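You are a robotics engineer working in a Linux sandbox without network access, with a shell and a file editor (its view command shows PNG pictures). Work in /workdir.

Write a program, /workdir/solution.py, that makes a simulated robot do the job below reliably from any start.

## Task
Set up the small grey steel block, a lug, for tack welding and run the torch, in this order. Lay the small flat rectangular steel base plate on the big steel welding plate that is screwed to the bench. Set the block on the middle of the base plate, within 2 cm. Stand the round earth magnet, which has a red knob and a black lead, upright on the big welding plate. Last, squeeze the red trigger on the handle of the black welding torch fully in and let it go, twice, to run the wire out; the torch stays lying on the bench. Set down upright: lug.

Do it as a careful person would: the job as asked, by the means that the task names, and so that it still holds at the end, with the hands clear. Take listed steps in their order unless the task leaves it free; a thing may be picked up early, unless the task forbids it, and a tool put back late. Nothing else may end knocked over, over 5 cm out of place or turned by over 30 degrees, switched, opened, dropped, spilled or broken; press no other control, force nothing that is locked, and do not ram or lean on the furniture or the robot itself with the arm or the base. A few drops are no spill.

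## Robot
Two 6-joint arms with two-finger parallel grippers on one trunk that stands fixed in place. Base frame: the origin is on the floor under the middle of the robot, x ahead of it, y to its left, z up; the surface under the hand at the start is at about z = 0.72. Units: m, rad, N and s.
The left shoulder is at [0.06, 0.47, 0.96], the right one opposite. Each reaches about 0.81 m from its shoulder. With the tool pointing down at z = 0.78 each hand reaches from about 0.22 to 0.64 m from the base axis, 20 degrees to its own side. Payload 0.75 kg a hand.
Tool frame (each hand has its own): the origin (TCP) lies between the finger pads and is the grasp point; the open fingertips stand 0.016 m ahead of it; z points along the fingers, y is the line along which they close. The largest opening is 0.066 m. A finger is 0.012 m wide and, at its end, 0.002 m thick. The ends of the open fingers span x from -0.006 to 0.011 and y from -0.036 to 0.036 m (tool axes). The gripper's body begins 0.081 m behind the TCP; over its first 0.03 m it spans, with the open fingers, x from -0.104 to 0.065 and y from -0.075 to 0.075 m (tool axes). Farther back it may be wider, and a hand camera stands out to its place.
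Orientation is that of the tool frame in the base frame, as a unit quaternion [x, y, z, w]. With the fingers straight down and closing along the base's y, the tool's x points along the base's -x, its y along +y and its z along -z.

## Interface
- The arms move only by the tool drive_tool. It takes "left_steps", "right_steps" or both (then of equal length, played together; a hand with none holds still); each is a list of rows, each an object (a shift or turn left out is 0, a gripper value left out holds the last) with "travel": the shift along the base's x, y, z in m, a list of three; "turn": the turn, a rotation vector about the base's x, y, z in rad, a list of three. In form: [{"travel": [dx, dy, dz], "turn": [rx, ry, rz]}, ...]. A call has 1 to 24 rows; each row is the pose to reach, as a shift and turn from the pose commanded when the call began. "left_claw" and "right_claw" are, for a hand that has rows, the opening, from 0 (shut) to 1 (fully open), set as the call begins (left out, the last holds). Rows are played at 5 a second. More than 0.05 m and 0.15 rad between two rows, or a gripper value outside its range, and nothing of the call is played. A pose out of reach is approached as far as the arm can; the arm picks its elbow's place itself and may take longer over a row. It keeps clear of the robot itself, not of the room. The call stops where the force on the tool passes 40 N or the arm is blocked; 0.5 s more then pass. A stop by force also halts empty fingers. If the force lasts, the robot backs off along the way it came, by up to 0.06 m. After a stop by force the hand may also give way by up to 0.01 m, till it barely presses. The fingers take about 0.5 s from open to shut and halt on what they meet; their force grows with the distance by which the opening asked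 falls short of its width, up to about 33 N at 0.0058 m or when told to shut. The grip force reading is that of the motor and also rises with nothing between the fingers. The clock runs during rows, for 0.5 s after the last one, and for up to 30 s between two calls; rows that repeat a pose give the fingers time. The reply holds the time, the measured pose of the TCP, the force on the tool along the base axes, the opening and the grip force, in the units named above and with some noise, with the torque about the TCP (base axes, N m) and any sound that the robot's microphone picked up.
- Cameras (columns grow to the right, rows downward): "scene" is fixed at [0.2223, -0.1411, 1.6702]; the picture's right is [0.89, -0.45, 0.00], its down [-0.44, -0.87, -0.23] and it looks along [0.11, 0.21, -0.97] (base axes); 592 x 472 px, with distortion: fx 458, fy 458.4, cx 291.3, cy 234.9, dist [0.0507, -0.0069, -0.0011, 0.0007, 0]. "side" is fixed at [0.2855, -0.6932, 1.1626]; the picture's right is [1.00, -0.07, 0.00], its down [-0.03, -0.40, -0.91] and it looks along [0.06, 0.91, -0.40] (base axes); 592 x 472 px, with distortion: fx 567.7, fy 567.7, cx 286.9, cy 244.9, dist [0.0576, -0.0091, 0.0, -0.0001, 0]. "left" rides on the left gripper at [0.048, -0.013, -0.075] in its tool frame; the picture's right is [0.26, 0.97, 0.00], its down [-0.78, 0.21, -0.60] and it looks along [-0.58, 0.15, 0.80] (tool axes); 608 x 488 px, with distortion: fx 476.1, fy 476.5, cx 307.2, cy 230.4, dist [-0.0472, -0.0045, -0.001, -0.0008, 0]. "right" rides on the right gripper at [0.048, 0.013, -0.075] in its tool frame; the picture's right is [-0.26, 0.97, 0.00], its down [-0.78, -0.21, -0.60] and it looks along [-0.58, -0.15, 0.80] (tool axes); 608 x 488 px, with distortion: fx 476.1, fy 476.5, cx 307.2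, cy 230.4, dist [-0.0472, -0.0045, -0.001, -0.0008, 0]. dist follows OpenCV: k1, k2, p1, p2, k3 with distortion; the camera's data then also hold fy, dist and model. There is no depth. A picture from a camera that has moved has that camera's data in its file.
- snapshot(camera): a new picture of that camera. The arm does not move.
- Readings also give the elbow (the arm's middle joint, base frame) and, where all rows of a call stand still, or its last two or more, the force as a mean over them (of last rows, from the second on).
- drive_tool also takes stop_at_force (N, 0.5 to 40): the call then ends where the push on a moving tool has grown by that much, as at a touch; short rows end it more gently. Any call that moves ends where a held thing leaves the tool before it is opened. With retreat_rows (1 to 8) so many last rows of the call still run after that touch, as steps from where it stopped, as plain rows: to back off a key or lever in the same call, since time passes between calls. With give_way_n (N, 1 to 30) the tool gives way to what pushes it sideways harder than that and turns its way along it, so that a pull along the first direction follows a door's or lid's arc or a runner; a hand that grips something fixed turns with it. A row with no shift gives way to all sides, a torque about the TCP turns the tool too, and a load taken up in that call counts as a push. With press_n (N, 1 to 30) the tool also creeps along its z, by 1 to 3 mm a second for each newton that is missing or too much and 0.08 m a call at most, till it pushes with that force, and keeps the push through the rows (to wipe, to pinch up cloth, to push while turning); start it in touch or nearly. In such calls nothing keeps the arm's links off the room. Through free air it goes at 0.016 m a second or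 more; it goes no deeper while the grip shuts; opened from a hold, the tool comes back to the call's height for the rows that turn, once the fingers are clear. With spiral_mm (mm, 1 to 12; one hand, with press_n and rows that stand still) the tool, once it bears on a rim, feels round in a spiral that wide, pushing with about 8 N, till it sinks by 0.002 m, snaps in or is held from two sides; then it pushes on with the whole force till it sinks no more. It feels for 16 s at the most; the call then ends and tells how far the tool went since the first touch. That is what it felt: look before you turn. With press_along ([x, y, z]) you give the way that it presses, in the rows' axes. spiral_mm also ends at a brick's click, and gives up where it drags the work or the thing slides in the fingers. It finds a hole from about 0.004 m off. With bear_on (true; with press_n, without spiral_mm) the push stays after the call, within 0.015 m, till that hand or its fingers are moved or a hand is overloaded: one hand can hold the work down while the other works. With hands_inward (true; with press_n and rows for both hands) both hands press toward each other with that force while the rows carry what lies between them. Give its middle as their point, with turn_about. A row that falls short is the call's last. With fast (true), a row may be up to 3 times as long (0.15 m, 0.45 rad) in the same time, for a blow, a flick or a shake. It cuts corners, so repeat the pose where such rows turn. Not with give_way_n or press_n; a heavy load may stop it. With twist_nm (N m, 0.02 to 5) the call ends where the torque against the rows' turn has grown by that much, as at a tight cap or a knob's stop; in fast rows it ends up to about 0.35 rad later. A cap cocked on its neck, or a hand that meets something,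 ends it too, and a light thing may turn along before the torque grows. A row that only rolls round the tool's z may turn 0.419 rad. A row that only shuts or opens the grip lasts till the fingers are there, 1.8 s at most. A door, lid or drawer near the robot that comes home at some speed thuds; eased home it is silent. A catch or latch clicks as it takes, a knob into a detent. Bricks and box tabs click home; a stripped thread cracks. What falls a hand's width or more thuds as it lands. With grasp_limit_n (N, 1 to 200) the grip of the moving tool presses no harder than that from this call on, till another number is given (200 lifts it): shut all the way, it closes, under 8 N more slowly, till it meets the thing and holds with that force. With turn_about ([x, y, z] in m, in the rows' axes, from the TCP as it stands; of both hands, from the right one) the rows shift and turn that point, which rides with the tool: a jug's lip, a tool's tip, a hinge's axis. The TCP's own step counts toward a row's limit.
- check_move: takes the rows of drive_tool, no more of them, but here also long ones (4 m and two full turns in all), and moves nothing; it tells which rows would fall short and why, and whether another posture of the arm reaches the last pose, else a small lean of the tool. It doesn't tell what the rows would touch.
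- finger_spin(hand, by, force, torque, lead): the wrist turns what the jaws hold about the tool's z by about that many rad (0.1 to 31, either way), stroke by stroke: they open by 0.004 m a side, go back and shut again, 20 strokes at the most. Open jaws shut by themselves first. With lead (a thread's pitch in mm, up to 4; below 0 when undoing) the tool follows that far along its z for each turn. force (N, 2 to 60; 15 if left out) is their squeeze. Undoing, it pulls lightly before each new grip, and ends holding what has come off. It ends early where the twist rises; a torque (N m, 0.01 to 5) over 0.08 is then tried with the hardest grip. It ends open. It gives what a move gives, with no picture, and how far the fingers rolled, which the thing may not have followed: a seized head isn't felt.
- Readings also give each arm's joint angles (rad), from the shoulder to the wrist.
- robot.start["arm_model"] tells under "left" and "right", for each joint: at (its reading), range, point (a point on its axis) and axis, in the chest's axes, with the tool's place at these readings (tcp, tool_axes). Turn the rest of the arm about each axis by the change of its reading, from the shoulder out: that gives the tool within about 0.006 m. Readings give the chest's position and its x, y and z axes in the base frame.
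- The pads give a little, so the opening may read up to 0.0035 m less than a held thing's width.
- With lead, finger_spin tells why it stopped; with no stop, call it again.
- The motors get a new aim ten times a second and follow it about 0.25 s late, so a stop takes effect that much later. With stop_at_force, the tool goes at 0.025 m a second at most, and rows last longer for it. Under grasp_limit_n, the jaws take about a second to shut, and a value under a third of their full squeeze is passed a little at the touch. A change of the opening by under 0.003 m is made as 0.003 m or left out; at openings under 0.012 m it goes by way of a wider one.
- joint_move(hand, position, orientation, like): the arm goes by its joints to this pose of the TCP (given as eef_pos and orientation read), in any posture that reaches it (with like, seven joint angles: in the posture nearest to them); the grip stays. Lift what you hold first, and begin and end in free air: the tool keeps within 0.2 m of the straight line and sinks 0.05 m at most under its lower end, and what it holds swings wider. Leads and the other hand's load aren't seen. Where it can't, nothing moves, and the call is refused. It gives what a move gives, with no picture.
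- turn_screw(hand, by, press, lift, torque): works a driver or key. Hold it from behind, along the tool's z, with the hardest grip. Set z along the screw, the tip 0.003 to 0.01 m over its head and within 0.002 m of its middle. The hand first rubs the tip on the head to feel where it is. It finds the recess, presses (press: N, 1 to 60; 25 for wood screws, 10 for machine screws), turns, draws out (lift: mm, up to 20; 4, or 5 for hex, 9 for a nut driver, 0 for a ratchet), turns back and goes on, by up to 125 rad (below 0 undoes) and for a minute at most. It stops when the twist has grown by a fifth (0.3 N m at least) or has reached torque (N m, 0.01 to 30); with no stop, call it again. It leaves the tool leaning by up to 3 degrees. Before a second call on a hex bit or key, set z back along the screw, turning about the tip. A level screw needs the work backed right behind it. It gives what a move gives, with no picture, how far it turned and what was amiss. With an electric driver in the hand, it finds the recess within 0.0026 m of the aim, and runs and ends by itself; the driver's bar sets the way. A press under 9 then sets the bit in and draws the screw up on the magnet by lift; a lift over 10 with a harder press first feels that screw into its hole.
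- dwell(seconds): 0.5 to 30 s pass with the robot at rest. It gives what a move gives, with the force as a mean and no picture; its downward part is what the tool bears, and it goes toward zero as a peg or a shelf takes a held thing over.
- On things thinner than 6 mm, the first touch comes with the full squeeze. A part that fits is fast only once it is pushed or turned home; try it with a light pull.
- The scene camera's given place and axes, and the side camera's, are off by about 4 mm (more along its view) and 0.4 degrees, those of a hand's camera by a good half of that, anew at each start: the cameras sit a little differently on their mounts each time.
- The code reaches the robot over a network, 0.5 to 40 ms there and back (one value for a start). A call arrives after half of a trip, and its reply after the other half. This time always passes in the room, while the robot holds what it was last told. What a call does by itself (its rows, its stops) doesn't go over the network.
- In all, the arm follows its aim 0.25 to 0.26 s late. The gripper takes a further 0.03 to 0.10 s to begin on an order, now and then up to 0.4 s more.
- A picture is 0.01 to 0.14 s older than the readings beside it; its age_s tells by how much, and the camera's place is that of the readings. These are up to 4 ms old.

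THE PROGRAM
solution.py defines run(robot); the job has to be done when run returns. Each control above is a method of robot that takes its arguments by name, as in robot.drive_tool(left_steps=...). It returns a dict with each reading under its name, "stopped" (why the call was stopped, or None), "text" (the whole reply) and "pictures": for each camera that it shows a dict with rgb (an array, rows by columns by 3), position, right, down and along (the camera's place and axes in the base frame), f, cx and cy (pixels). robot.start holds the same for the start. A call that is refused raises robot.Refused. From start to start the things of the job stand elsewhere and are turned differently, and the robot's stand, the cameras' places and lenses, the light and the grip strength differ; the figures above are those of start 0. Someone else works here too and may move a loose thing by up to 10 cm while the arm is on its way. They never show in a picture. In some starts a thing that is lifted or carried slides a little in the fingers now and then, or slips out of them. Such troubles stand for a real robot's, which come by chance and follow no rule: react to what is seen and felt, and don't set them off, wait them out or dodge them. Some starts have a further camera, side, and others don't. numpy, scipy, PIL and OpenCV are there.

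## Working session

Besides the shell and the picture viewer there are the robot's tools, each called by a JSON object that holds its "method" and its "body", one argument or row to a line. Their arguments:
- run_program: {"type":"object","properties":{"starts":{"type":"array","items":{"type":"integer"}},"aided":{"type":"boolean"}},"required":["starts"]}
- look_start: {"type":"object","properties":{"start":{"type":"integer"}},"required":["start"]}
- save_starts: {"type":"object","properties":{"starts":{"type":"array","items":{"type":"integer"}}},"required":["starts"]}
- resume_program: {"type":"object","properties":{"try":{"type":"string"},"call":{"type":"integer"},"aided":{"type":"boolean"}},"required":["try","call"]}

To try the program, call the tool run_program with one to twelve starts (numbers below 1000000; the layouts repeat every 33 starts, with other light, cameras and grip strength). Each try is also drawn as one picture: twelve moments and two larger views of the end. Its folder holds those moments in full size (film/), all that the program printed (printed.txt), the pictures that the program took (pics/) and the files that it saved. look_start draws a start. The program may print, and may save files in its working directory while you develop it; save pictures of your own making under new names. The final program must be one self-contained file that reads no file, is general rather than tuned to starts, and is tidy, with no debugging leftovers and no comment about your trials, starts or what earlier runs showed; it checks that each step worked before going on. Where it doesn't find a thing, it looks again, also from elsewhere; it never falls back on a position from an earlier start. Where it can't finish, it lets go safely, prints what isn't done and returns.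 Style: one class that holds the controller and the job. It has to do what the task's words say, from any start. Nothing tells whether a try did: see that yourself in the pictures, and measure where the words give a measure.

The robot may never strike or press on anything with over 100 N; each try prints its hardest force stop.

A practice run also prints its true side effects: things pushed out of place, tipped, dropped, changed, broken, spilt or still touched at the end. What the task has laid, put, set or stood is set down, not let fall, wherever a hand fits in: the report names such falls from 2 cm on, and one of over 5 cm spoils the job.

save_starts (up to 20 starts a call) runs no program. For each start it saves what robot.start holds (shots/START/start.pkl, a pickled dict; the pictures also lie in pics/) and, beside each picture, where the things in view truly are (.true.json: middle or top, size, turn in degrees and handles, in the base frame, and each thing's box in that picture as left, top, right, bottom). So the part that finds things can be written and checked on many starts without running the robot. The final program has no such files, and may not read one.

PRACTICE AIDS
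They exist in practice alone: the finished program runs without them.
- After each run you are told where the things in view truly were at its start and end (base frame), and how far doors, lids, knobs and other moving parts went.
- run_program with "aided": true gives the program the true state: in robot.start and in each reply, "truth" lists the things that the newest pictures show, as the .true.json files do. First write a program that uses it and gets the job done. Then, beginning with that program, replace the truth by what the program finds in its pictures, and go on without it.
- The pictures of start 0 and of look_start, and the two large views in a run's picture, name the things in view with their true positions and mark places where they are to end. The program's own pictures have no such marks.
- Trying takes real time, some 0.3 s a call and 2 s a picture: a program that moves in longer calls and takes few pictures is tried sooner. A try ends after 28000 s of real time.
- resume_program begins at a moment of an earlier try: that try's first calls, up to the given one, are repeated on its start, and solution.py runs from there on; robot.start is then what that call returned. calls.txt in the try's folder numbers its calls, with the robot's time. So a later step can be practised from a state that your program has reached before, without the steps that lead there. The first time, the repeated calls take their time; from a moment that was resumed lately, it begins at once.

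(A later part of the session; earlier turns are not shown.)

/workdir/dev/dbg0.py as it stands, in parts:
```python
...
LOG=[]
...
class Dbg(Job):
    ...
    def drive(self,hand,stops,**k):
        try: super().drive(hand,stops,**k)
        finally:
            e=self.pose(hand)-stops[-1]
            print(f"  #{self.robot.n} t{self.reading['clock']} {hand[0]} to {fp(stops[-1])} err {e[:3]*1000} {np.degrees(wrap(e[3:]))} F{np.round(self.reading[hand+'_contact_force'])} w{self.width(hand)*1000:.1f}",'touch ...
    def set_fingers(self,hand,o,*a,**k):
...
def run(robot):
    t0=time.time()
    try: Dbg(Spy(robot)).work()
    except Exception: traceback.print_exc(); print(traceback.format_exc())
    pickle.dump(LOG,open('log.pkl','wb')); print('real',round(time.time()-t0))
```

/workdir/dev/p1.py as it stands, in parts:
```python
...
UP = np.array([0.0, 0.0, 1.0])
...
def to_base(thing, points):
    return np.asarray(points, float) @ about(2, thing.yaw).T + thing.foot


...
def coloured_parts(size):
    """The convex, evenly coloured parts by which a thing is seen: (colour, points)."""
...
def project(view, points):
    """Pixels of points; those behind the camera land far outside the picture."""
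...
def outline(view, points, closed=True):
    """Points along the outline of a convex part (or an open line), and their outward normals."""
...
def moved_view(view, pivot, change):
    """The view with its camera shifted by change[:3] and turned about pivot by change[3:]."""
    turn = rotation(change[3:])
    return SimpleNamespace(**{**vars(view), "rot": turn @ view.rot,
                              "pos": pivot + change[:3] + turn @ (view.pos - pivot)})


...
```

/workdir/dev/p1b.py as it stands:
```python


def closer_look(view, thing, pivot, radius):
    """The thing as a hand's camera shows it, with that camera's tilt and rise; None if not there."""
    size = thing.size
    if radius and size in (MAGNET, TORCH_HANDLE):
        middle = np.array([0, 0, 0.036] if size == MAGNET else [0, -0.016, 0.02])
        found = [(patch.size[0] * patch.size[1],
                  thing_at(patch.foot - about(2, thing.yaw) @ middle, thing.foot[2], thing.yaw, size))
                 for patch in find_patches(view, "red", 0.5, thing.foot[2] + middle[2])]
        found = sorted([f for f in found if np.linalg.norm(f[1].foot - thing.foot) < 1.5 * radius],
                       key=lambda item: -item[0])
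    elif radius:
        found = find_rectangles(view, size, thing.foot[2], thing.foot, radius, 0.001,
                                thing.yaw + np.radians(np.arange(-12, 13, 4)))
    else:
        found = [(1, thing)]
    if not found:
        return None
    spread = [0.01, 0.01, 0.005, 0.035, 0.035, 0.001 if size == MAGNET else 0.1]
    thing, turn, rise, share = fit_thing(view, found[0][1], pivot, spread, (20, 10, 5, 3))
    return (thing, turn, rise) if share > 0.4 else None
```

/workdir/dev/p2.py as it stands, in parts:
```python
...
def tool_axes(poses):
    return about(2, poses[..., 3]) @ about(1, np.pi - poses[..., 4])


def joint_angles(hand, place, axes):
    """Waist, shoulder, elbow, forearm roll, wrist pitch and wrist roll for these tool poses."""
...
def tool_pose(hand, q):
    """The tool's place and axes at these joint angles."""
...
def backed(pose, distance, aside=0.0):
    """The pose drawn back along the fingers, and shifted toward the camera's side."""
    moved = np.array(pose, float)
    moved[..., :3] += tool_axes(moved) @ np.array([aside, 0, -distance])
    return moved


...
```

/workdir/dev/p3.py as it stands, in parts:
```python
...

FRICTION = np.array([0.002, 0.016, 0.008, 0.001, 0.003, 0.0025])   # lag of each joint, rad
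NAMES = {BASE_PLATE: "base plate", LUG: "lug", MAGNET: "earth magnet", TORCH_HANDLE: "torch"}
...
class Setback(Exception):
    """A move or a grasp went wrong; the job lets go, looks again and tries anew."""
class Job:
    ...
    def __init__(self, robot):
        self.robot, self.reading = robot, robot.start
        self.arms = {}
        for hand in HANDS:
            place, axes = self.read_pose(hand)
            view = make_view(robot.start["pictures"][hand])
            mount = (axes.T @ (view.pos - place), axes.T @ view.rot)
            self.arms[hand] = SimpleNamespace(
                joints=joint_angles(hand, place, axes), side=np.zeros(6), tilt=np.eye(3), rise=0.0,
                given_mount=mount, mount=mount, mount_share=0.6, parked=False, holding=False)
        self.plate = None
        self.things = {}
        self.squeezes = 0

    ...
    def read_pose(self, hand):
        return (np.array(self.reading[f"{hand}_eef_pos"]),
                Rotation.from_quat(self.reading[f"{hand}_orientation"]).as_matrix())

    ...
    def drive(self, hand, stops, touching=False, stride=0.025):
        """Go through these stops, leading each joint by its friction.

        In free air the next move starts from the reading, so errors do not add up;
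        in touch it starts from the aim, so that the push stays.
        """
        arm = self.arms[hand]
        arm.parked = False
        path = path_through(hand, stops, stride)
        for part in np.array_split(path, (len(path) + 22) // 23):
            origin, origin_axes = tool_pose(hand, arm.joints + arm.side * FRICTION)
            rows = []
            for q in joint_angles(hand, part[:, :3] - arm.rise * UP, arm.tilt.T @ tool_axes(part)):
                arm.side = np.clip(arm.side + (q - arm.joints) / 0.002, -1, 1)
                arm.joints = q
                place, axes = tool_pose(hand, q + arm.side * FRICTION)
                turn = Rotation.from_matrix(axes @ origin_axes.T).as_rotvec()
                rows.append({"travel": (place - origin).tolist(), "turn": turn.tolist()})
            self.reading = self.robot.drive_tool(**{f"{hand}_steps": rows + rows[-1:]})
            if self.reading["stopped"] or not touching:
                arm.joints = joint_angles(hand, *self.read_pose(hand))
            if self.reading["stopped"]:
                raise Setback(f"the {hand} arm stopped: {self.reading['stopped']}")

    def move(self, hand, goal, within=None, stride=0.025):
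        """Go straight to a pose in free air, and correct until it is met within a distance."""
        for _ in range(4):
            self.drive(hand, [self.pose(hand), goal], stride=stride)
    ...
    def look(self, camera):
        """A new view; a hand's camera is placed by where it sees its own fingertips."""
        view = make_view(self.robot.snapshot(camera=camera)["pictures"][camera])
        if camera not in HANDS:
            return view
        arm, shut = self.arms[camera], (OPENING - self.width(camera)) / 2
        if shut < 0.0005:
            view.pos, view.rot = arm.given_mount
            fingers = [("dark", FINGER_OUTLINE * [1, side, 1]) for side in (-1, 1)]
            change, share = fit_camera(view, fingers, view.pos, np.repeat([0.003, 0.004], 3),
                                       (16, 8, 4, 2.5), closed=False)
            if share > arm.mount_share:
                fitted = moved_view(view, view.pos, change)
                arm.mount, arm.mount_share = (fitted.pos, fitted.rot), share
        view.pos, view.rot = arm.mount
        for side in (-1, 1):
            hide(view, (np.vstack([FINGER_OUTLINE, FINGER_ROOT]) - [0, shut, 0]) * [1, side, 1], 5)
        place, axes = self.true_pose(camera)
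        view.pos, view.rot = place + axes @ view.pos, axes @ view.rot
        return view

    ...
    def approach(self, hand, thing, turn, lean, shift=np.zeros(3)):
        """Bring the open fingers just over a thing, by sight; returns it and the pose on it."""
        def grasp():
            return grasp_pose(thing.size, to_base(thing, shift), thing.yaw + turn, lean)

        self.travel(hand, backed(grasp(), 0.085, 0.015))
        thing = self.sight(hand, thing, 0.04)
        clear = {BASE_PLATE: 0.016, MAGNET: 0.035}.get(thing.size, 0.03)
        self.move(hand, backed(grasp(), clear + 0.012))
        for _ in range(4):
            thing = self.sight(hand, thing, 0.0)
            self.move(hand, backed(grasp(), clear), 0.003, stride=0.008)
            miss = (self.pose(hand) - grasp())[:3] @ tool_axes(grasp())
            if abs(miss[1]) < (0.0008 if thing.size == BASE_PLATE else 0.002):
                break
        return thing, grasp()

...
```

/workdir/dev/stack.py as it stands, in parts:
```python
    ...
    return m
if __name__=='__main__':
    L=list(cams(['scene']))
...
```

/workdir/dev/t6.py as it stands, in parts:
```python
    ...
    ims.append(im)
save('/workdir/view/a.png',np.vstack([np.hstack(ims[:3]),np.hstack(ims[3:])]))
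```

View /workdir/runs/005_start1/film.png

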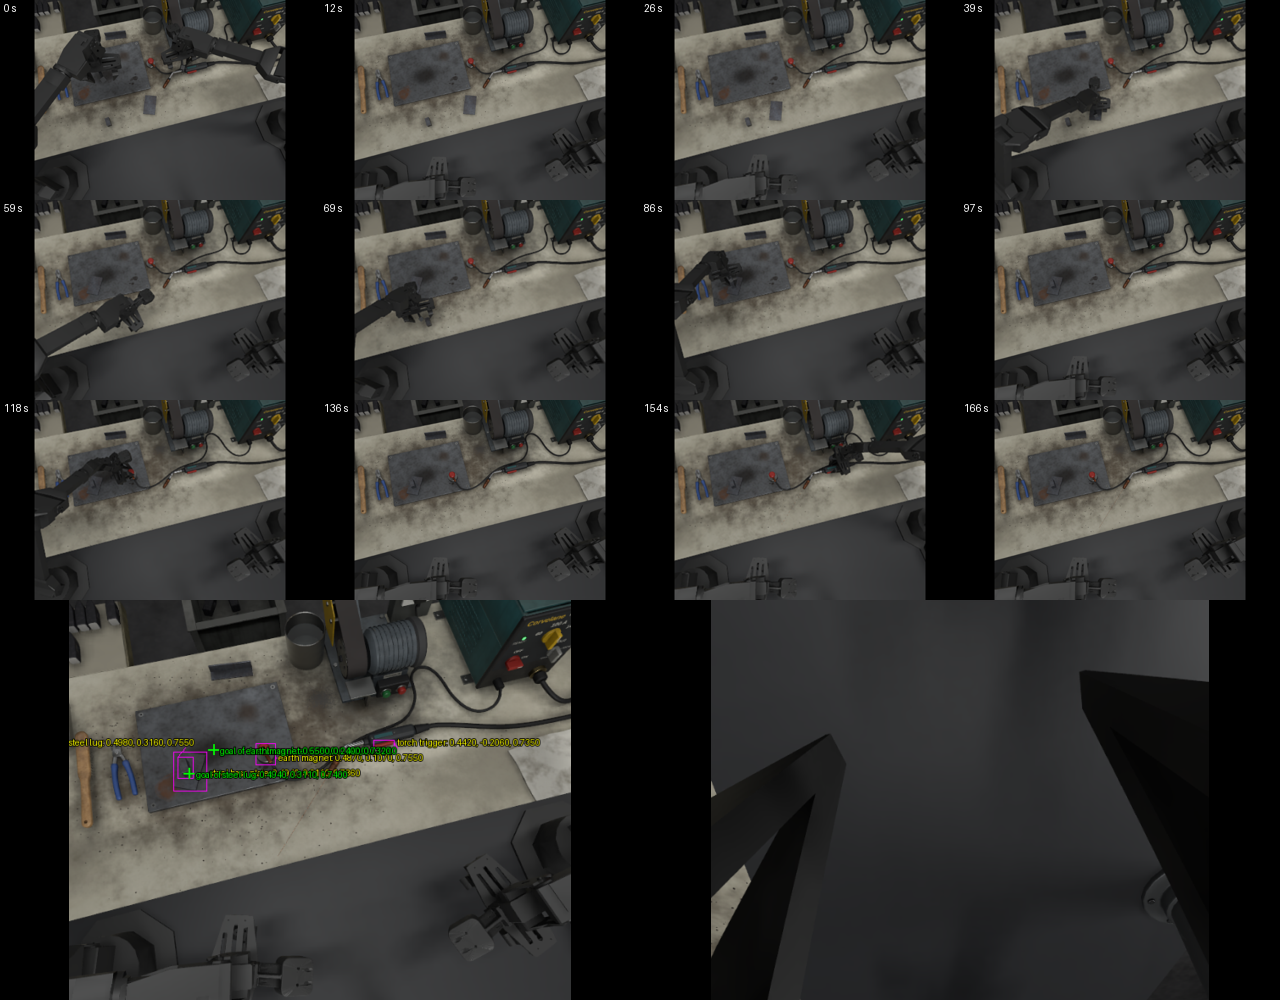

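```bash
cd /workdir/dev; cat > ov.py <<'E'
"""python ov.py RUN [n ...] : hand views of a run with the start guess (yellow) and the fit (green)"""
import sys,pickle,glob
exec(open('/workdir/dev/p1.py').read()+open('/workdir/dev/p1b.py').read()+open('/workdir/dev/p2.py').read())
def load(run):
    L=pickle.load(open(glob.glob(f'/workdir/runs/{run}*/log.pkl')[0],'rb'))
    for e in L: e['view'].rgb=e['view'].rgb.astype(np.float32)
    return L
def bright(v,g=.7): return np.ascontiguousarray(np.clip(255*(v.rgb/255)**g,0,255).astype(np.uint8))
def draw(im,v,t,col):
    for c,p in coloured_parts(t.size):
        px=project(v,outline(v,to_base(t,p))[0])
        for x,y in px[::2]:
            if abs(x)<3000 and abs(y)<3000: cv2.circle(im,(int(x*8),int(y*8)),7,col,-1,cv2.LINE_AA,3)
def sheet(ims,cols=3,sc=.75,out='/workdir/view/a.png'):
    h=max(i.shape[0] for i in ims); w=max(i.shape[1] for i in ims); M=np.zeros((-(-len(ims)//cols)*h,cols*w,3),np.uint8)
    for k,i in enumerate(ims): M[k//cols*h:k//cols*h+i.shape[0],k%cols*w:k%cols*w+i.shape[1]]=i
    cv2.imwrite(out,cv2.resize(M,None,fx=sc,fy=sc,interpolation=cv2.INTER_AREA)[...,::-1])
if __name__=='__main__':
    L=load(sys.argv[1]); ns=[int(a) for a in sys.argv[2:]]; ims=[]
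    for e in L:
        if (e['n'] in ns) or (not ns and 'thing' in e):
            v=e['view']; im=bright(v); im[v.usable==0]=im[v.usable==0]*[1,1,.5]; txt=f"#{e['n']}"
            if 'thing' in e:
                draw(im,v,e['thing'],(255,255,0)); r=closer_look(v,e['thing'],e['pose'][0],e['radius'])
                if r:
                    v2=moved_view(v,e['pose'][0],np.r_[0,0,r[2],Rotation.from_matrix(r[1]).as_rotvec()]); draw(im,v2,r[0],(0,255,0))
                else: txt+=' none'
            cv2.putText(im,txt,(5,25),0,.8,(0,255,255),2); ims.append(im)
    sheet(ims[:12],3 if len(ims)<10 else 4,.75 if len(ims)<10 else .6)
E
python ov.py 005 6 8 15 39 41 60 62 84 86
```

```text
(no output)
```

View /workdir/view/a.png

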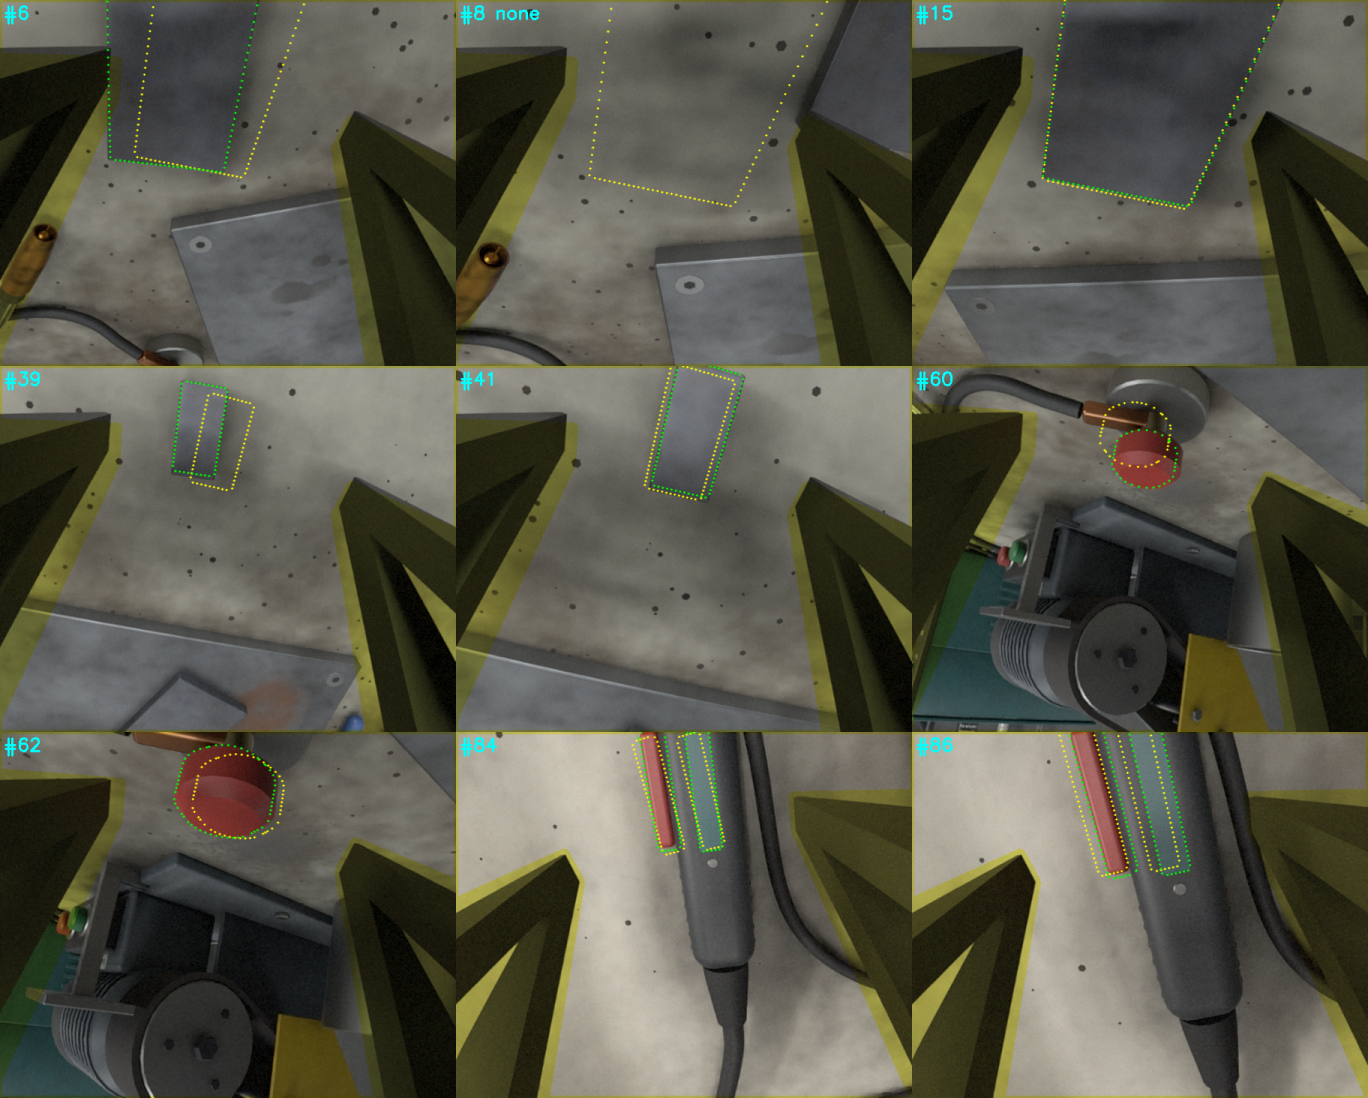

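```bash
cd /workdir/dev; python - <<'E'
import re
s=open('p3.py').read()
s=s.replace("(16, 8, 4, 2.5), closed=False)","(32, 16, 8, 4, 2.5), closed=False)")
s=s.replace("FRICTION = np.array([0.002, 0.016, 0.008, 0.001, 0.003, 0.0025])","FRICTION = np.array([0.0015, 0.012, 0.005, 0.001, 0.002, 0.002])")
s=s.replace("side=np.zeros(6), tilt=np.eye(3), rise=0.0,","side=np.zeros(6), friction=FRICTION,\n                tilt=np.eye(3), rise=0.0,")
s=s.replace("""            origin, origin_axes = tool_pose(hand, arm.joints + arm.side * FRICTION)
""","""            first, first_side = arm.joints, arm.side
            origin, origin_axes = tool_pose(hand, first + first_side * arm.friction)
""")
s=s.replace("tool_pose(hand, q + arm.side * FRICTION)","tool_pose(hand, q + arm.side * arm.friction)")
s=s.replace("""                raise Setback(f"the {hand} arm stopped: {self.reading['stopped']}")
""","""                raise Setback(f"the {hand} arm stopped: {self.reading['stopped']}")
            if not touching and not arm.holding and np.abs(q - first).max() < 0.2:
                lead = 0.15 * (q - arm.joints) * (arm.side - first_side)
                arm.friction = np.clip(arm.friction + lead, 0.2 * FRICTION, 2.5 * FRICTION)
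""")
s=s.replace("backed(grasp(), 0.085, 0.015)","backed(grasp(), 0.085, 0.025)")
open('p3.py','w').write(s)
s=open('dbg0.py').read()
s=s.replace("""        try: super().drive(hand,stops,**k)
        finally:
""","""        a=self.arms[hand]; q0,s0,f0=a.joints,a.side,a.friction
        try: super().drive(hand,stops,**k)
        finally:
            g=stops[-1]; JL.append(dict(hand=hand,q0=q0,s0=s0,f0=f0,s1=a.side,qg=joint_angles(hand,g[:3]-a.rise*UP,a.tilt.T@tool_axes(g)),qr=joint_angles(hand,*self.read_pose(hand)),hold=a.holding,touch=k.get('touching',False),n=self.robot.n))
""")
s=s.replace("LOG=[]","LOG=[]; JL=[]").replace("pickle.dump(LOG,open('log.pkl','wb'));","pickle.dump(LOG,open('log.pkl','wb')); pickle.dump(JL,open('joints.pkl','wb')); print('.\\n'*1500);")
s=s.replace("'touch' if k.get('touching') else '')","'touch' if k.get('touching') else a.friction[1:3]*1000)")
s=s.replace("print('.\\n'*1500);","print('-'*4000);")
open('dbg0.py','w').write(s)
E
cat p1.py p1b.py p2.py p3.py dbg0.py > ../solution.py
```

```text
(no output)
```

{"method": "run_program", "body": {
  "starts": [30,2,7,28],
  "aided": true
}}

```text
start 30: the program ran to its end; ended at 30 s after 17 calls; force stops 0; side effects: base plate is still touched; picture: runs/006_start30/film.png
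truly, at the start (base frame, m): steel base plate middle [0.219, 0.07, 0.724], turned 96.0 degrees; welding plate top [0.6, 0.19, 0.732], turned -90.0 degrees; steel lug middle [0.432, 0.099, 0.735], turned -8.0 degrees; steel base plate top top [0.219, 0.07, 0.728], turned 96.0 degrees; earth magnet middle [0.596, -0.078, 0.743], turned 170.0 degrees; torch trigger middle [0.494, -0.257, 0.735], slid to -0.0 (shut 0.0, open 0.005); welding torch middle [0.485, -0.236, 0.735], turned -90.0 degrees; pliers middle [0.602, 0.427, 0.728], turned 5.0 degrees; drive wheel middle [0.7, -0.215, 0.85], turned to 0.0 degrees (shut 0.0, open 360.0); bench grinder start button middle [0.622, -0.299, 0.765], slid to -0.0 (shut 0.0, open 0.005); bench grinder stop button middle [0.622, -0.343, 0.765], slid to -0.0 (shut 0.0, open 0.005)
truly, at the end (base frame, m): steel base plate middle [0.314, 0.009, 0.724], turned 88.0 degrees; welding plate top [0.6, 0.19, 0.732], turned -90.0 degrees; steel lug middle [0.432, 0.099, 0.735], turned -8.0 degrees; steel base plate top top [0.314, 0.009, 0.728], turned 88.0 degrees; earth magnet middle [0.596, -0.078, 0.743], turned 170.0 degrees; torch trigger middle [0.494, -0.257, 0.735], slid to -0.0 (shut 0.0, open 0.005); welding torch middle [0.485, -0.236, 0.735], turned -90.0 degrees
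truly, parts that move: torch trigger slides from 0 (shut) to 5 (open) mm: -0 at the start, -0 to -0 on the way, -0 at the end; drive wheel turns from 0 (shut) to 360 (open) degrees: 0 at the start, 0 to 0 on the way, 0 at the end; bench grinder start button slides from 0 (shut) to 5 (open) mm: -0 at the start, -0 to -0 on the way, -0 at the end; bench grinder stop button slides from 0 (shut) to 5 (open) mm: -0 at the start, -0 to -0 on the way, -0 at the end
----------------------------------------------------------------------------------------------------------------------------------------------------------------------------------------------------------------------------------------------------------------------------------------------------------------------------------------------------------------------------------------------------------------------------------------------------------------------------------------------------------------------------------------------------------------------------------------------------------------------------------------------------------------------------------------------------------------------------------------------------------------------------------------------------------------------------------------------------------------------------------------------------------------------------------------------------------------------------------------------------------------------------------------------------------------------------------------------------------------------------------------------------------------------------------------------------------------------------------------------------------------------------------------------------------------------------------------------------------------------------------------------------------------------------------------------------------------------------------------------------------------------------------------------------------------------------------------------------------------------------------------------------------------------------------------------------------------------------------------------------------------------------------------------------------------------------------------------------------------------------------------------------------------------------------------------------------------------------------------------------------------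---------------------------------------------------------------------------------------------------------------------------------------------------------------------------------------------------------------------------------------------------------------------------------------------------------------------------------------------------------------------------------------------------------------------------------------------------------------------------------------------------------------------------------------------------------------------------
real 35

start 2: the program ran to its end; ended at 160 s after 79 calls; force stops 1, the hardest at 43 N; side effects: none; picture: runs/006_start2/film.png
truly, at the start (base frame, m): steel base plate middle [0.274, 0.011, 0.724], turned 63.0 degrees; welding plate top [0.65, 0.24, 0.732], turned -90.0 degrees; steel lug middle [0.475, 0.136, 0.735], turned -140.0 degrees; steel base plate top top [0.274, 0.011, 0.728], turned 63.0 degrees; earth magnet middle [0.639, -0.097, 0.743], turned -10.0 degrees; torch trigger middle [0.544, -0.206, 0.735], slid to -0.0 (shut 0.0, open 0.005); welding torch middle [0.535, -0.186, 0.735], turned -90.0 degrees; bench grinder start button middle [0.672, -0.249, 0.765], slid to -0.0 (shut 0.0, open 0.005); drive wheel middle [0.75, -0.165, 0.85], turned to 0.0 degrees (shut 0.0, open 360.0); earth lead middle [0.648, -0.276, 0.731]; bench grinder stop button middle [0.672, -0.293, 0.765], slid to -0.0 (shut 0.0, open 0.005)
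truly, at the end (base frame, m): steel base plate middle [0.589, 0.338, 0.736], turned 66.0 degrees; welding plate top [0.65, 0.24, 0.732], turned -90.0 degrees; steel lug middle [0.586, 0.337, 0.755], turned -144.0 degrees; steel base plate top top [0.589, 0.338, 0.74], turned 66.0 degrees; earth magnet middle [0.64, -0.123, 0.743], turned 3.0 degrees; torch trigger middle [0.544, -0.206, 0.735], slid to -0.0 (shut 0.0, open 0.005); bench grinder start button middle [0.672, -0.249, 0.765], slid to -0.0 (shut 0.0, open 0.005); welding torch middle [0.535, -0.186, 0.735], turned -90.0 degrees; drive wheel middle [0.75, -0.165, 0.85], turned to 0.0 degrees (shut 0.0, open 360.0); earth lead middle [0.645, -0.281, 0.731]; bench grinder stop button middle [0.672, -0.293, 0.765], slid to -0.0 (shut 0.0, open 0.005); quench pot middle [0.885, -0.075, 0.773], turned -90.0 degrees; angle iron offcut middle [0.875, 0.15, 0.735], turned -96.0 degrees; welder power switch middle [0.629, -0.556, 0.841], turned to 90.0 degrees (shut 0.0, open 90.0)
truly, parts that move: torch trigger slides from 0 (shut) to 5 (open) mm: -0 at the start, -0 to -0 on the way, -0 at the end; bench grinder start button slides from 0 (shut) to 5 (open) mm: -0 at the start, -0 to -0 on the way, -0 at the end; drive wheel turns from 0 (shut) to 360 (open) degrees: 0 at the start, 0 to 0 on the way, 0 at the end; bench grinder stop button slides from 0 (shut) to 5 (open) mm: -0 at the start, -0 to -0 on the way, -0 at the end; bench scale tare button slides from 0 (shut) to 2 (open) mm: -0 at the start, -0 to -0 on the way, -0 at the end; welder power switch turns from 0 (shut) to 90 (open) degrees: 90 at the start, 90 to 90 on the way, 90 at the end
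------------------------------------------------------------------------------------------------------------------------------------------------------------------------------------------------------------------------------------------------------------------------------------------------------------------------------------------------------------------------------------------------------------------------------------------------------------------------------------------------------------------------------------------------------------------------------------------------------------------------------------------------------------------------------------------------------------------------------------------------------------------------------------------------------------------------------------------------------------------------------------------------------------------------------------------------------------------------------------------------------------------------------------------------------------------------------------------------------------------------------------------------------------------------------------------------------------------------------------------------------------------------------------------------------------------------------------------------------------------------------------------------------------------------------------------------------------------------------------------------------------------------------------------------------------------------------------------------------------------------------------------------------------------------------------------------------------------------------------------------------------------------------------------------------------------------------------------------------------------------------------------------------------------------------------------------------------------------------------------------------------------------------------------------------------------------------------------------------------------------------------------------------------------------------------------------------------------------------------------------------------------------------------------------------------------------------------------------------------------------------------------------------------------------------------------------------------------------------------------------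------------------------------------------------------------------------------------------
real 195

start 7: the program ran to its end; ended at 151 s after 89 calls; force stops 0; side effects: none; picture: runs/006_start7/film.png
truly, at the start (base frame, m): steel base plate middle [0.261, 0.026, 0.724], turned -131.0 degrees; welding plate top [0.55, 0.19, 0.732], turned -90.0 degrees; steel lug middle [0.308, 0.247, 0.735], turned 87.0 degrees; steel base plate top top [0.261, 0.026, 0.728], turned -131.0 degrees; earth magnet middle [0.566, -0.137, 0.743], turned -33.0 degrees; torch trigger middle [0.444, -0.256, 0.735], slid to -0.0 (shut 0.0, open 0.005); welding torch middle [0.435, -0.236, 0.735], turned -90.0 degrees; earth lead middle [0.407, -0.317, 0.736]; drive wheel middle [0.65, -0.215, 0.85], turned to 0.0 degrees (shut 0.0, open 360.0); bench grinder start button middle [0.572, -0.299, 0.765], slid to -0.0 (shut 0.0, open 0.005); bench grinder stop button middle [0.572, -0.343, 0.765], slid to -0.0 (shut 0.0, open 0.005)
truly, at the end (base frame, m): steel base plate middle [0.49, 0.258, 0.736], turned -129.0 degrees; welding plate top [0.55, 0.19, 0.732], turned -90.0 degrees; steel lug middle [0.491, 0.259, 0.755], turned 91.0 degrees; steel base plate top top [0.49, 0.258, 0.74], turned -129.0 degrees; earth magnet middle [0.472, 0.055, 0.755], turned 19.0 degrees; torch trigger middle [0.442, -0.256, 0.735], slid to -0.0 (shut 0.0, open 0.005)
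truly, parts that move: torch trigger slides from 0 (shut) to 5 (open) mm: -0 at the start, -0 to 5 on the way, -0 at the end; drive wheel turns from 0 (shut) to 360 (open) degrees: 0 at the start, 0 to 0 on the way, 0 at the end; bench grinder start button slides from 0 (shut) to 5 (open) mm: -0 at the start, -0 to -0 on the way, -0 at the end; bench grinder stop button slides from 0 (shut) to 5 (open) mm: -0 at the start, -0 to -0 on the way, -0 at the end; bench scale tare button slides from 0 (shut) to 2 (open) mm: -0 at the start, -0 to -0 on the way, -0 at the end
-----------------------------------------------------------------------------------------------------------------------------------------------------------------------------------------------------------------------------------------------------------------------------------------------------------------------------------------------------------------------------------------------------------------------------------------------------------------------------------------------------------------------------------------------------------------------------------------------------------------------------------------------------------------------------------------------------------------------------------------------------------------------------------------------------------------------------------------------------------------------------------------------------------------------------------------------------------------------------------------------------------------------------------------------------------------------------------------------------------------------------------------------------------------------------------------------------------------------------------------------------------------------------------------------------------------------------------------------------------------------------------------------------------------------------------------------------------------------------------------------------------------------------------------------------------------------------------------------------------------------------------------------------------------------------------------------------------------------------------------------------------------------------------------------------------------------------------------------------------------------------------------------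-------------------------------------------------------------------------------------------------------------------------------------------------------------------------------------------------------------------------------------------------------------------------------------------------------------------------------------------------------------------------------------------------------------------------------------------------------------------------------------------------------------------------------------------------------------------------------------------------------------------------------------------------------------------------------------------
real 191

start 28: the program ran to its end; ended at 149 s after 82 calls; force stops 0; side effects: none; picture: runs/006_start28/film.png
truly, at the start (base frame, m): steel base plate middle [0.286, -0.085, 0.724], turned -112.0 degrees; welding plate top [0.629, -0.219, 0.732], turned -135.0 degrees; steel lug middle [0.54, -0.001, 0.735], turned -25.0 degrees; steel base plate top top [0.286, -0.085, 0.728], turned -112.0 degrees; earth magnet middle [0.431, -0.443, 0.743], turned -178.0 degrees; torch trigger middle [0.239, -0.46, 0.735], slid to -0.0 (shut 0.0, open 0.005); drive wheel middle [0.414, -0.576, 0.85], turned to 0.0 degrees (shut 0.0, open 360.0); welding torch middle [0.247, -0.439, 0.735], turned -135.0 degrees; bench grinder start button middle [0.299, -0.581, 0.765], slid to -0.0 (shut 0.0, open 0.005); bench grinder stop button middle [0.268, -0.612, 0.765], slid to -0.0 (shut 0.0, open 0.005); earth lead middle [0.222, -0.622, 0.727]
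truly, at the end (base frame, m): steel base plate middle [0.552, -0.21, 0.736], turned -120.0 degrees; welding plate top [0.629, -0.219, 0.732], turned -135.0 degrees; steel lug middle [0.549, -0.204, 0.755], turned -18.0 degrees; steel base plate top top [0.552, -0.21, 0.74], turned -120.0 degrees; earth magnet middle [0.555, -0.331, 0.755], turned -168.0 degrees; torch trigger middle [0.233, -0.453, 0.735], slid to -0.0 (shut 0.0, open 0.005); welding torch middle [0.241, -0.432, 0.735], turned -134.0 degrees
truly, parts that move: torch trigger slides from 0 (shut) to 5 (open) mm: -0 at the start, -0 to 5.1 on the way, -0 at the end; drive wheel turns from 0 (shut) to 360 (open) degrees: 0 at the start, 0 to 0 on the way, 0 at the end; bench grinder start button slides from 0 (shut) to 5 (open) mm: -0 at the start, -0 to -0 on the way, -0 at the end; bench grinder stop button slides from 0 (shut) to 5 (open) mm: -0 at the start, -0 to -0 on the way, -0 at the end
------------------------------------------------------------------------------------------------------------------------------------------------------------------------------------------------------------------------------------------------------------------------------------------------------------------------------------------------------------------------------------------------------------------------------------------------------------------------------------------------------------------------------------------------------------------------------------------------------------------------------------------------------------------------------------------------------------------------------------------------------------------------------------------------------------------------------------------------------------------------------------------------------------------------------------------------------------------------------------------------------------------------------------------------------------------------------------------------------------------------------------------------------------------------------------------------------------------------------------------------------------------------------------------------------------------------------------------------------------------------------------------------------------------------------------------------------------------------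------------------------------------------------------------------------------------------------------------------------------------------------------------------------------------------------------------------------------------------------------------------------------------------------------------------------------------------------------------------------------------------------------------------------------------------------------------------------------------------------------------------------------------------------------------------------------------------------------------------------------------------------------------------------------------------------------------------------------------------------------------------------------------------------------------------------------------------------------------------------------------------------------------------------------------------------------------------------------------------------------------------------------------------------------------------------------------------------------------------
real 189
```

```bash
cd /workdir; cut -c1-170 runs/006_start30/printed.txt | grep -v '^-----' | tail -32; echo; cut -c1-170 runs/006_start2/printed.txt | grep -v '^-----' | tail -48
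```

```text
  File "solution.py", line 926, in run
    try: Dbg(Spy(robot)).work()
         ~~~~~~~~~~~~~~~~~~~~^^
  File "solution.py", line 839, in work
    self.bring(undone[0])
    ~~~~~~~~~~^^^^^^^^^^^
  File "solution.py", line 812, in bring
    self.drag(kind)
    ~~~~~~~~~^^^^^^
  File "solution.py", line 923, in drag
    self.move(hand,raised(self.pose(hand),.04)); self.withdraw(hand,.02)
    ~~~~~~~~~^^^^^^^^^^^^^^^^^^^^^^^^^^^^^^^^^^
  File "solution.py", line 633, in move
    self.drive(hand, [self.pose(hand), goal], stride=stride)
    ~~~~~~~~~~^^^^^^^^^^^^^^^^^^^^^^^^^^^^^^^^^^^^^^^^^^^^^^
  File "solution.py", line 889, in drive
    try: super().drive(hand,stops,**k)
         ~~~~~~~~~~~~~^^^^^^^^^^^^^^^^
  File "solution.py", line 621, in drive
    self.reading = self.robot.drive_tool(**{f"{hand}_steps": rows + rows[-1:]})
                   ~~~~~~~~~~~~~~~~~~~~~^^^^^^^^^^^^^^^^^^^^^^^^^^^^^^^^^^^^^^^
  File "solution.py", line 873, in f
    return s.up(getattr(s.r,k)(**kw))
                ~~~~~~~~~~~~~~^^^^^^
           ~~~~~~~~~~~~^^
Refused: row 1 steps farther than a row can; nothing moved

real 35

<run_path>.Setback: the right arm stopped: stopped in row 3 (right hand): the force on the tool passed its limit at 43 N (the readings are from after the stop); the comma
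Traceback (most recent call last):
  File "solution.py", line 839, in work
    self.bring(undone[0])
    ~~~~~~~~~~^^^^^^^^^^^
  File "solution.py", line 810, in bring
    self.transfer(kind, plan)
    ~~~~~~~~~~~~~^^^^^^^^^^^^
  File "solution.py", line 908, in transfer
    super().transfer(kind,plan)
    ~~~~~~~~~~~~~~~~^^^^^^^^^^^
  File "solution.py", line 755, in transfer
    thing = self.pick(hand, self.things[kind], plan.turn, plan.lean)
  File "solution.py", line 740, in pick
    thing, grasp = self.approach(hand, thing, turn, lean)
                   ~~~~~~~~~~~~~^^^^^^^^^^^^^^^^^^^^^^^^^
  File "solution.py", line 731, in approach
    thing = self.sight(hand, thing, 0.0)
  File "solution.py", line 902, in sight
    try: return super().sight(hand,thing,radius)
                ~~~~~~~~~~~~~^^^^^^^^^^^^^^^^^^^
  File "solution.py", line 714, in sight
    raise Setback("the thing is not where it was")
<run_path>.Setback: the thing is not where it was

During handling of the above exception, another exception occurred:

Traceback (most recent call last):
  File "solution.py", line 926, in run
    try: Dbg(Spy(robot)).work()
         ~~~~~~~~~~~~~~~~~~~~^^
  File "solution.py", line 849, in work
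    self.withdraw(hand)
    ~~~~~~~~~~~~~^^^^^^
  File "solution.py", line 667, in withdraw
    self.move(hand, backed(self.pose(hand), distance), stride=0.015)
    ~~~~~~~~~^^^^^^^^^^^^^^^^^^^^^^^^^^^^^^^^^^^^^^^^^^^^^^^^^^^^^^^
  File "solution.py", line 633, in move
    self.drive(hand, [self.pose(hand), goal], stride=stride)
    ~~~~~~~~~~^^^^^^^^^^^^^^^^^^^^^^^^^^^^^^^^^^^^^^^^^^^^^^
  File "solution.py", line 889, in drive
    try: super().drive(hand,stops,**k)
         ~~~~~~~~~~~~~^^^^^^^^^^^^^^^^
  File "solution.py", line 625, in drive
    raise Setback(f"the {hand} arm stopped: {self.reading['stopped']}")
<run_path>.Setback: the right arm stopped: stopped in row 3 (right hand): the force on the tool passed its limit at 43 N (the readings are from after the stop); the comma

real 195
```

```bash
cd /workdir; grep -E '^(  #|PLAN|DRAG|Try)' runs/006_start30/printed.txt | cut -c1-170; echo;  grep -E '^(  #|PLAN|DRAG|Try)' runs/006_start2/printed.txt | sed -n '/PLAN earth/,$p' | cut -c1-170; grep 'stopped in' runs/006_start2/printed.txt | head -1; cd dev; python ov.py 006_start2 $(grep sight ../runs/006_start2/printed.txt | grep '^  #' | tail -7 | sed 's/ *#\([0-9]*\).*/\1/')
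```

```text
  #1 t5.1 l to (0.0,210.0,970.0) -103.1 0.0 err [ 1.6 -1.3  4.6] [0.3 0. ] F[ -2. -16.   0.] w66.0 [12.  5.]
  #2 t9.9 r to (0.0,-210.0,970.0) 103.1 0.0 err [3.  0.1 4.6] [-0.2 -0.1] F[-2. 14.  0.] w66.0 [12.  5.]
DRAG left (228.8,73.6,742.6) 20.0 -30.0 0.5483113556160754
  #5 t18.9 l to (228.8,73.6,782.6) 20.0 -30.0 err [-1.2 -1.   0.6] [0.2 0.6] F[ 3. -4.  6.] w66.0 [12.  5.]
  #7 fingers 0.35 w 22.9 grip 0.1 at (227.3,74.0,781.3) 20.4 -29.3 None
  #8 t21.3 l to (228.8,73.6,762.6) 20.0 -30.0 err [-1.5  2.2 -1.5] [0.1 0.2] F[-8. 10.  6.] w22.9 [12.   6.8]
  #9 t22.2 l to (228.8,73.6,762.6) 20.0 -30.0 err [ 1.1 -0.5 -0.1] [ 0.  -0.3] F[-11.  13.   5.] w22.9 [12.   6.6]
  #10 t23.5 l to (228.8,73.6,745.6) 20.0 -30.0 err [0.6 0.2 2. ] [0.4 0.1] F[-7. 10.  7.] w22.9 touch
  #11 t24.4 l to (228.8,73.6,740.6) 20.0 -30.0 err [0.4 0.  4.7] [ 0.4 -0. ] F[-8. 13. 11.] w22.6 touch
  #12 t25.4 l to (228.8,73.6,735.6) 20.0 -30.0 err [ 1.  -1.9  9.5] [ 0.1 -0.2] F[-8. 16. 18.] w22.1 touch
  #13 t26.3 l to (228.8,73.6,737.6) 20.0 -30.0 err [ 1.2 -2.1  7.6] [-0.  -0.2] F[-1.  3.  4.] w22.4 touch
  #14 t27.2 l to (230.0,71.5,727.2) 20.0 -30.2 err [ 1.9 -6.2 17.3] [-0.3 -0.3] F[-9. 18. 26.] w21.7 touch
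  #15 t29.9 l to (300.0,71.5,727.2) 20.0 -30.2 err [ -5.8 -12.9  16.9] [-0.5 -0.9] F[-17.  11.  19.] w22.7 touch
  #17 t29.9 l to (294.2,58.6,784.1) 19.4 -31.1 err [  0.   0. -40.] [0. 0.] F[-17.  11.  19.] w22.7 [12.   6.6]

PLAN earth magnet right cost 6.0 turn 20 lean 50 goal (370.0,-20.0,720) -10.0
  #57 t120.5 r to (557.1,-111.4,798.4) 10.0 50.0 err [-4.1  0.2 -4.9] [ 0.1 -0. ] F[-10. -10.   7.] w66.0 [12.  5.]
  #58 sight (639.0,-97.0,720) -10.0 -> (675.0,-109.5,720) -10.0 share 0.58 tilt [-0.8  0.1  0. ] rise 0.5 mount 0.64
  #59 t122.2 r to (637.5,-116.1,793.1) 10.0 50.0 err [-1.5 -0.1 -3.1] [-0.3  0.2] F[-15. -11.   7.] w66.0 [12.  5.]
  #60 sight (675.0,-109.5,720) -10.0 -> (673.3,-107.5,720) -10.0 share 0.42 tilt [-0.7 -0.1 -0. ] rise 0.6 mount 0.64
  #61 t123.6 r to (644.9,-112.5,785.4) 10.0 50.0 err [ 0.9  0.1 -0.2] [-0.2 -0.3] F[-16. -11.   8.] w66.0 [12.  5.]
  #62 t125.3 r to (671.3,-107.9,762.9) 10.0 50.0 err [-0.5  0.2  0.9] [-0.1 -0.1] F[-17. -14.   9.] w66.0 [12.  5.]
  #63 fingers 0.0 w 0.0 grip 20.7 at (673.5,-107.5,766.9) 9.9 50.4 stopped in row 2 (right hand): the held thing left the tool; the commanded pose is now the measured one
Trying again: the fingers shut to 0.0 m.
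  #64 fingers 1.0 w 65.8 grip 0.0 at (673.5,-107.6,766.9) 10.0 50.4 None
  #65 t130.2 r to (628.0,-115.6,805.2) 10.0 50.4 err [ 2.2 -1.1 -0.6] [-0.  0.] F[ 16.  13. -11.] w65.8 [12.  5.]
  #67 t139.9 r to (0.0,-210.0,970.0) 103.1 0.0 err [ 2.6  2.  10.5] [-0.2  0.7] F[-1. 12. -1.] w65.8 [12.  5.]
PLAN earth magnet right cost 5.7 turn 20 lean 50 goal (370.0,-20.0,720) -10.0
  #70 t152.4 r to (555.9,-121.7,798.4) 13.0 50.0 err [-3.   1.9 -4.6] [0.2 0.1] F[-8. -8.  8.] w65.8 [12.  5.]
  #71 sight (637.0,-103.0,720) -7.0 -> (682.0,-114.5,720) -7.0 share 0.59 tilt [-0.6 -0.1 -0. ] rise -0.1 mount 0.64
  #72 t154.1 r to (644.9,-123.0,793.1) 13.0 50.0 err [-0.6 -0.2 -1.3] [-0.2 -0. ] F[-14. -10.   7.] w65.8 [12.  5.]
  #73 sight (682.0,-114.5,720) -7.0 -> (687.6,-114.4,720) -7.0 share 0.46 tilt [-0.7 -1.4 -0. ] rise 0.6 mount 0.64
  #74 t155.7 r to (659.5,-120.8,785.4) 13.0 50.0 err [-6.9  5.8 -7.9] [-0.6 -1. ] F[-28. -15.   8.] w65.5 [12.  5.]
  #75 t156.8 r to (659.5,-120.8,785.4) 13.0 50.0 err [-6.7  5.7 -8.3] [-0.9 -1.2] F[-17.  -2.  -1.] w65.3 [15.6  6.5]
  #76 t157.9 r to (659.5,-120.8,785.4) 13.0 50.0 err [-6.4  5.8 -8.5] [-0.6 -1.1] F[-20.   5.  -4.] w65.3 [15.6  6.6]
  #77 t159.1 r to (659.5,-120.8,785.4) 13.0 50.0 err [-6.7  5.4 -9.8] [ 0.4 -0.8] F[-19.  11.  -5.] w65.1 [15.6  6.6]
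  #78 sight (687.6,-114.4,720) -7.0 -> (685.0,-114.3,720) -7.0 share 0.38 tilt [-0.7 -1.4 -0. ] rise 0.6 mount 0.65
Trying again: the thing is not where it was.
  #79 t160.3 r to (608.6,-125.9,814.8) 13.4 49.2 err [ 45.7 -11.2 -43.3] [ 1. -0.] F[-16. -13.   5.] w66.0 [15.6  6.6]
  #63 fingers 0.0 w 0.0 grip 20.7 at (673.5,-107.5,766.9) 9.9 50.4 stopped in row 2 (right hand): the held thing left the tool; the commanded pose is now the measured one
```

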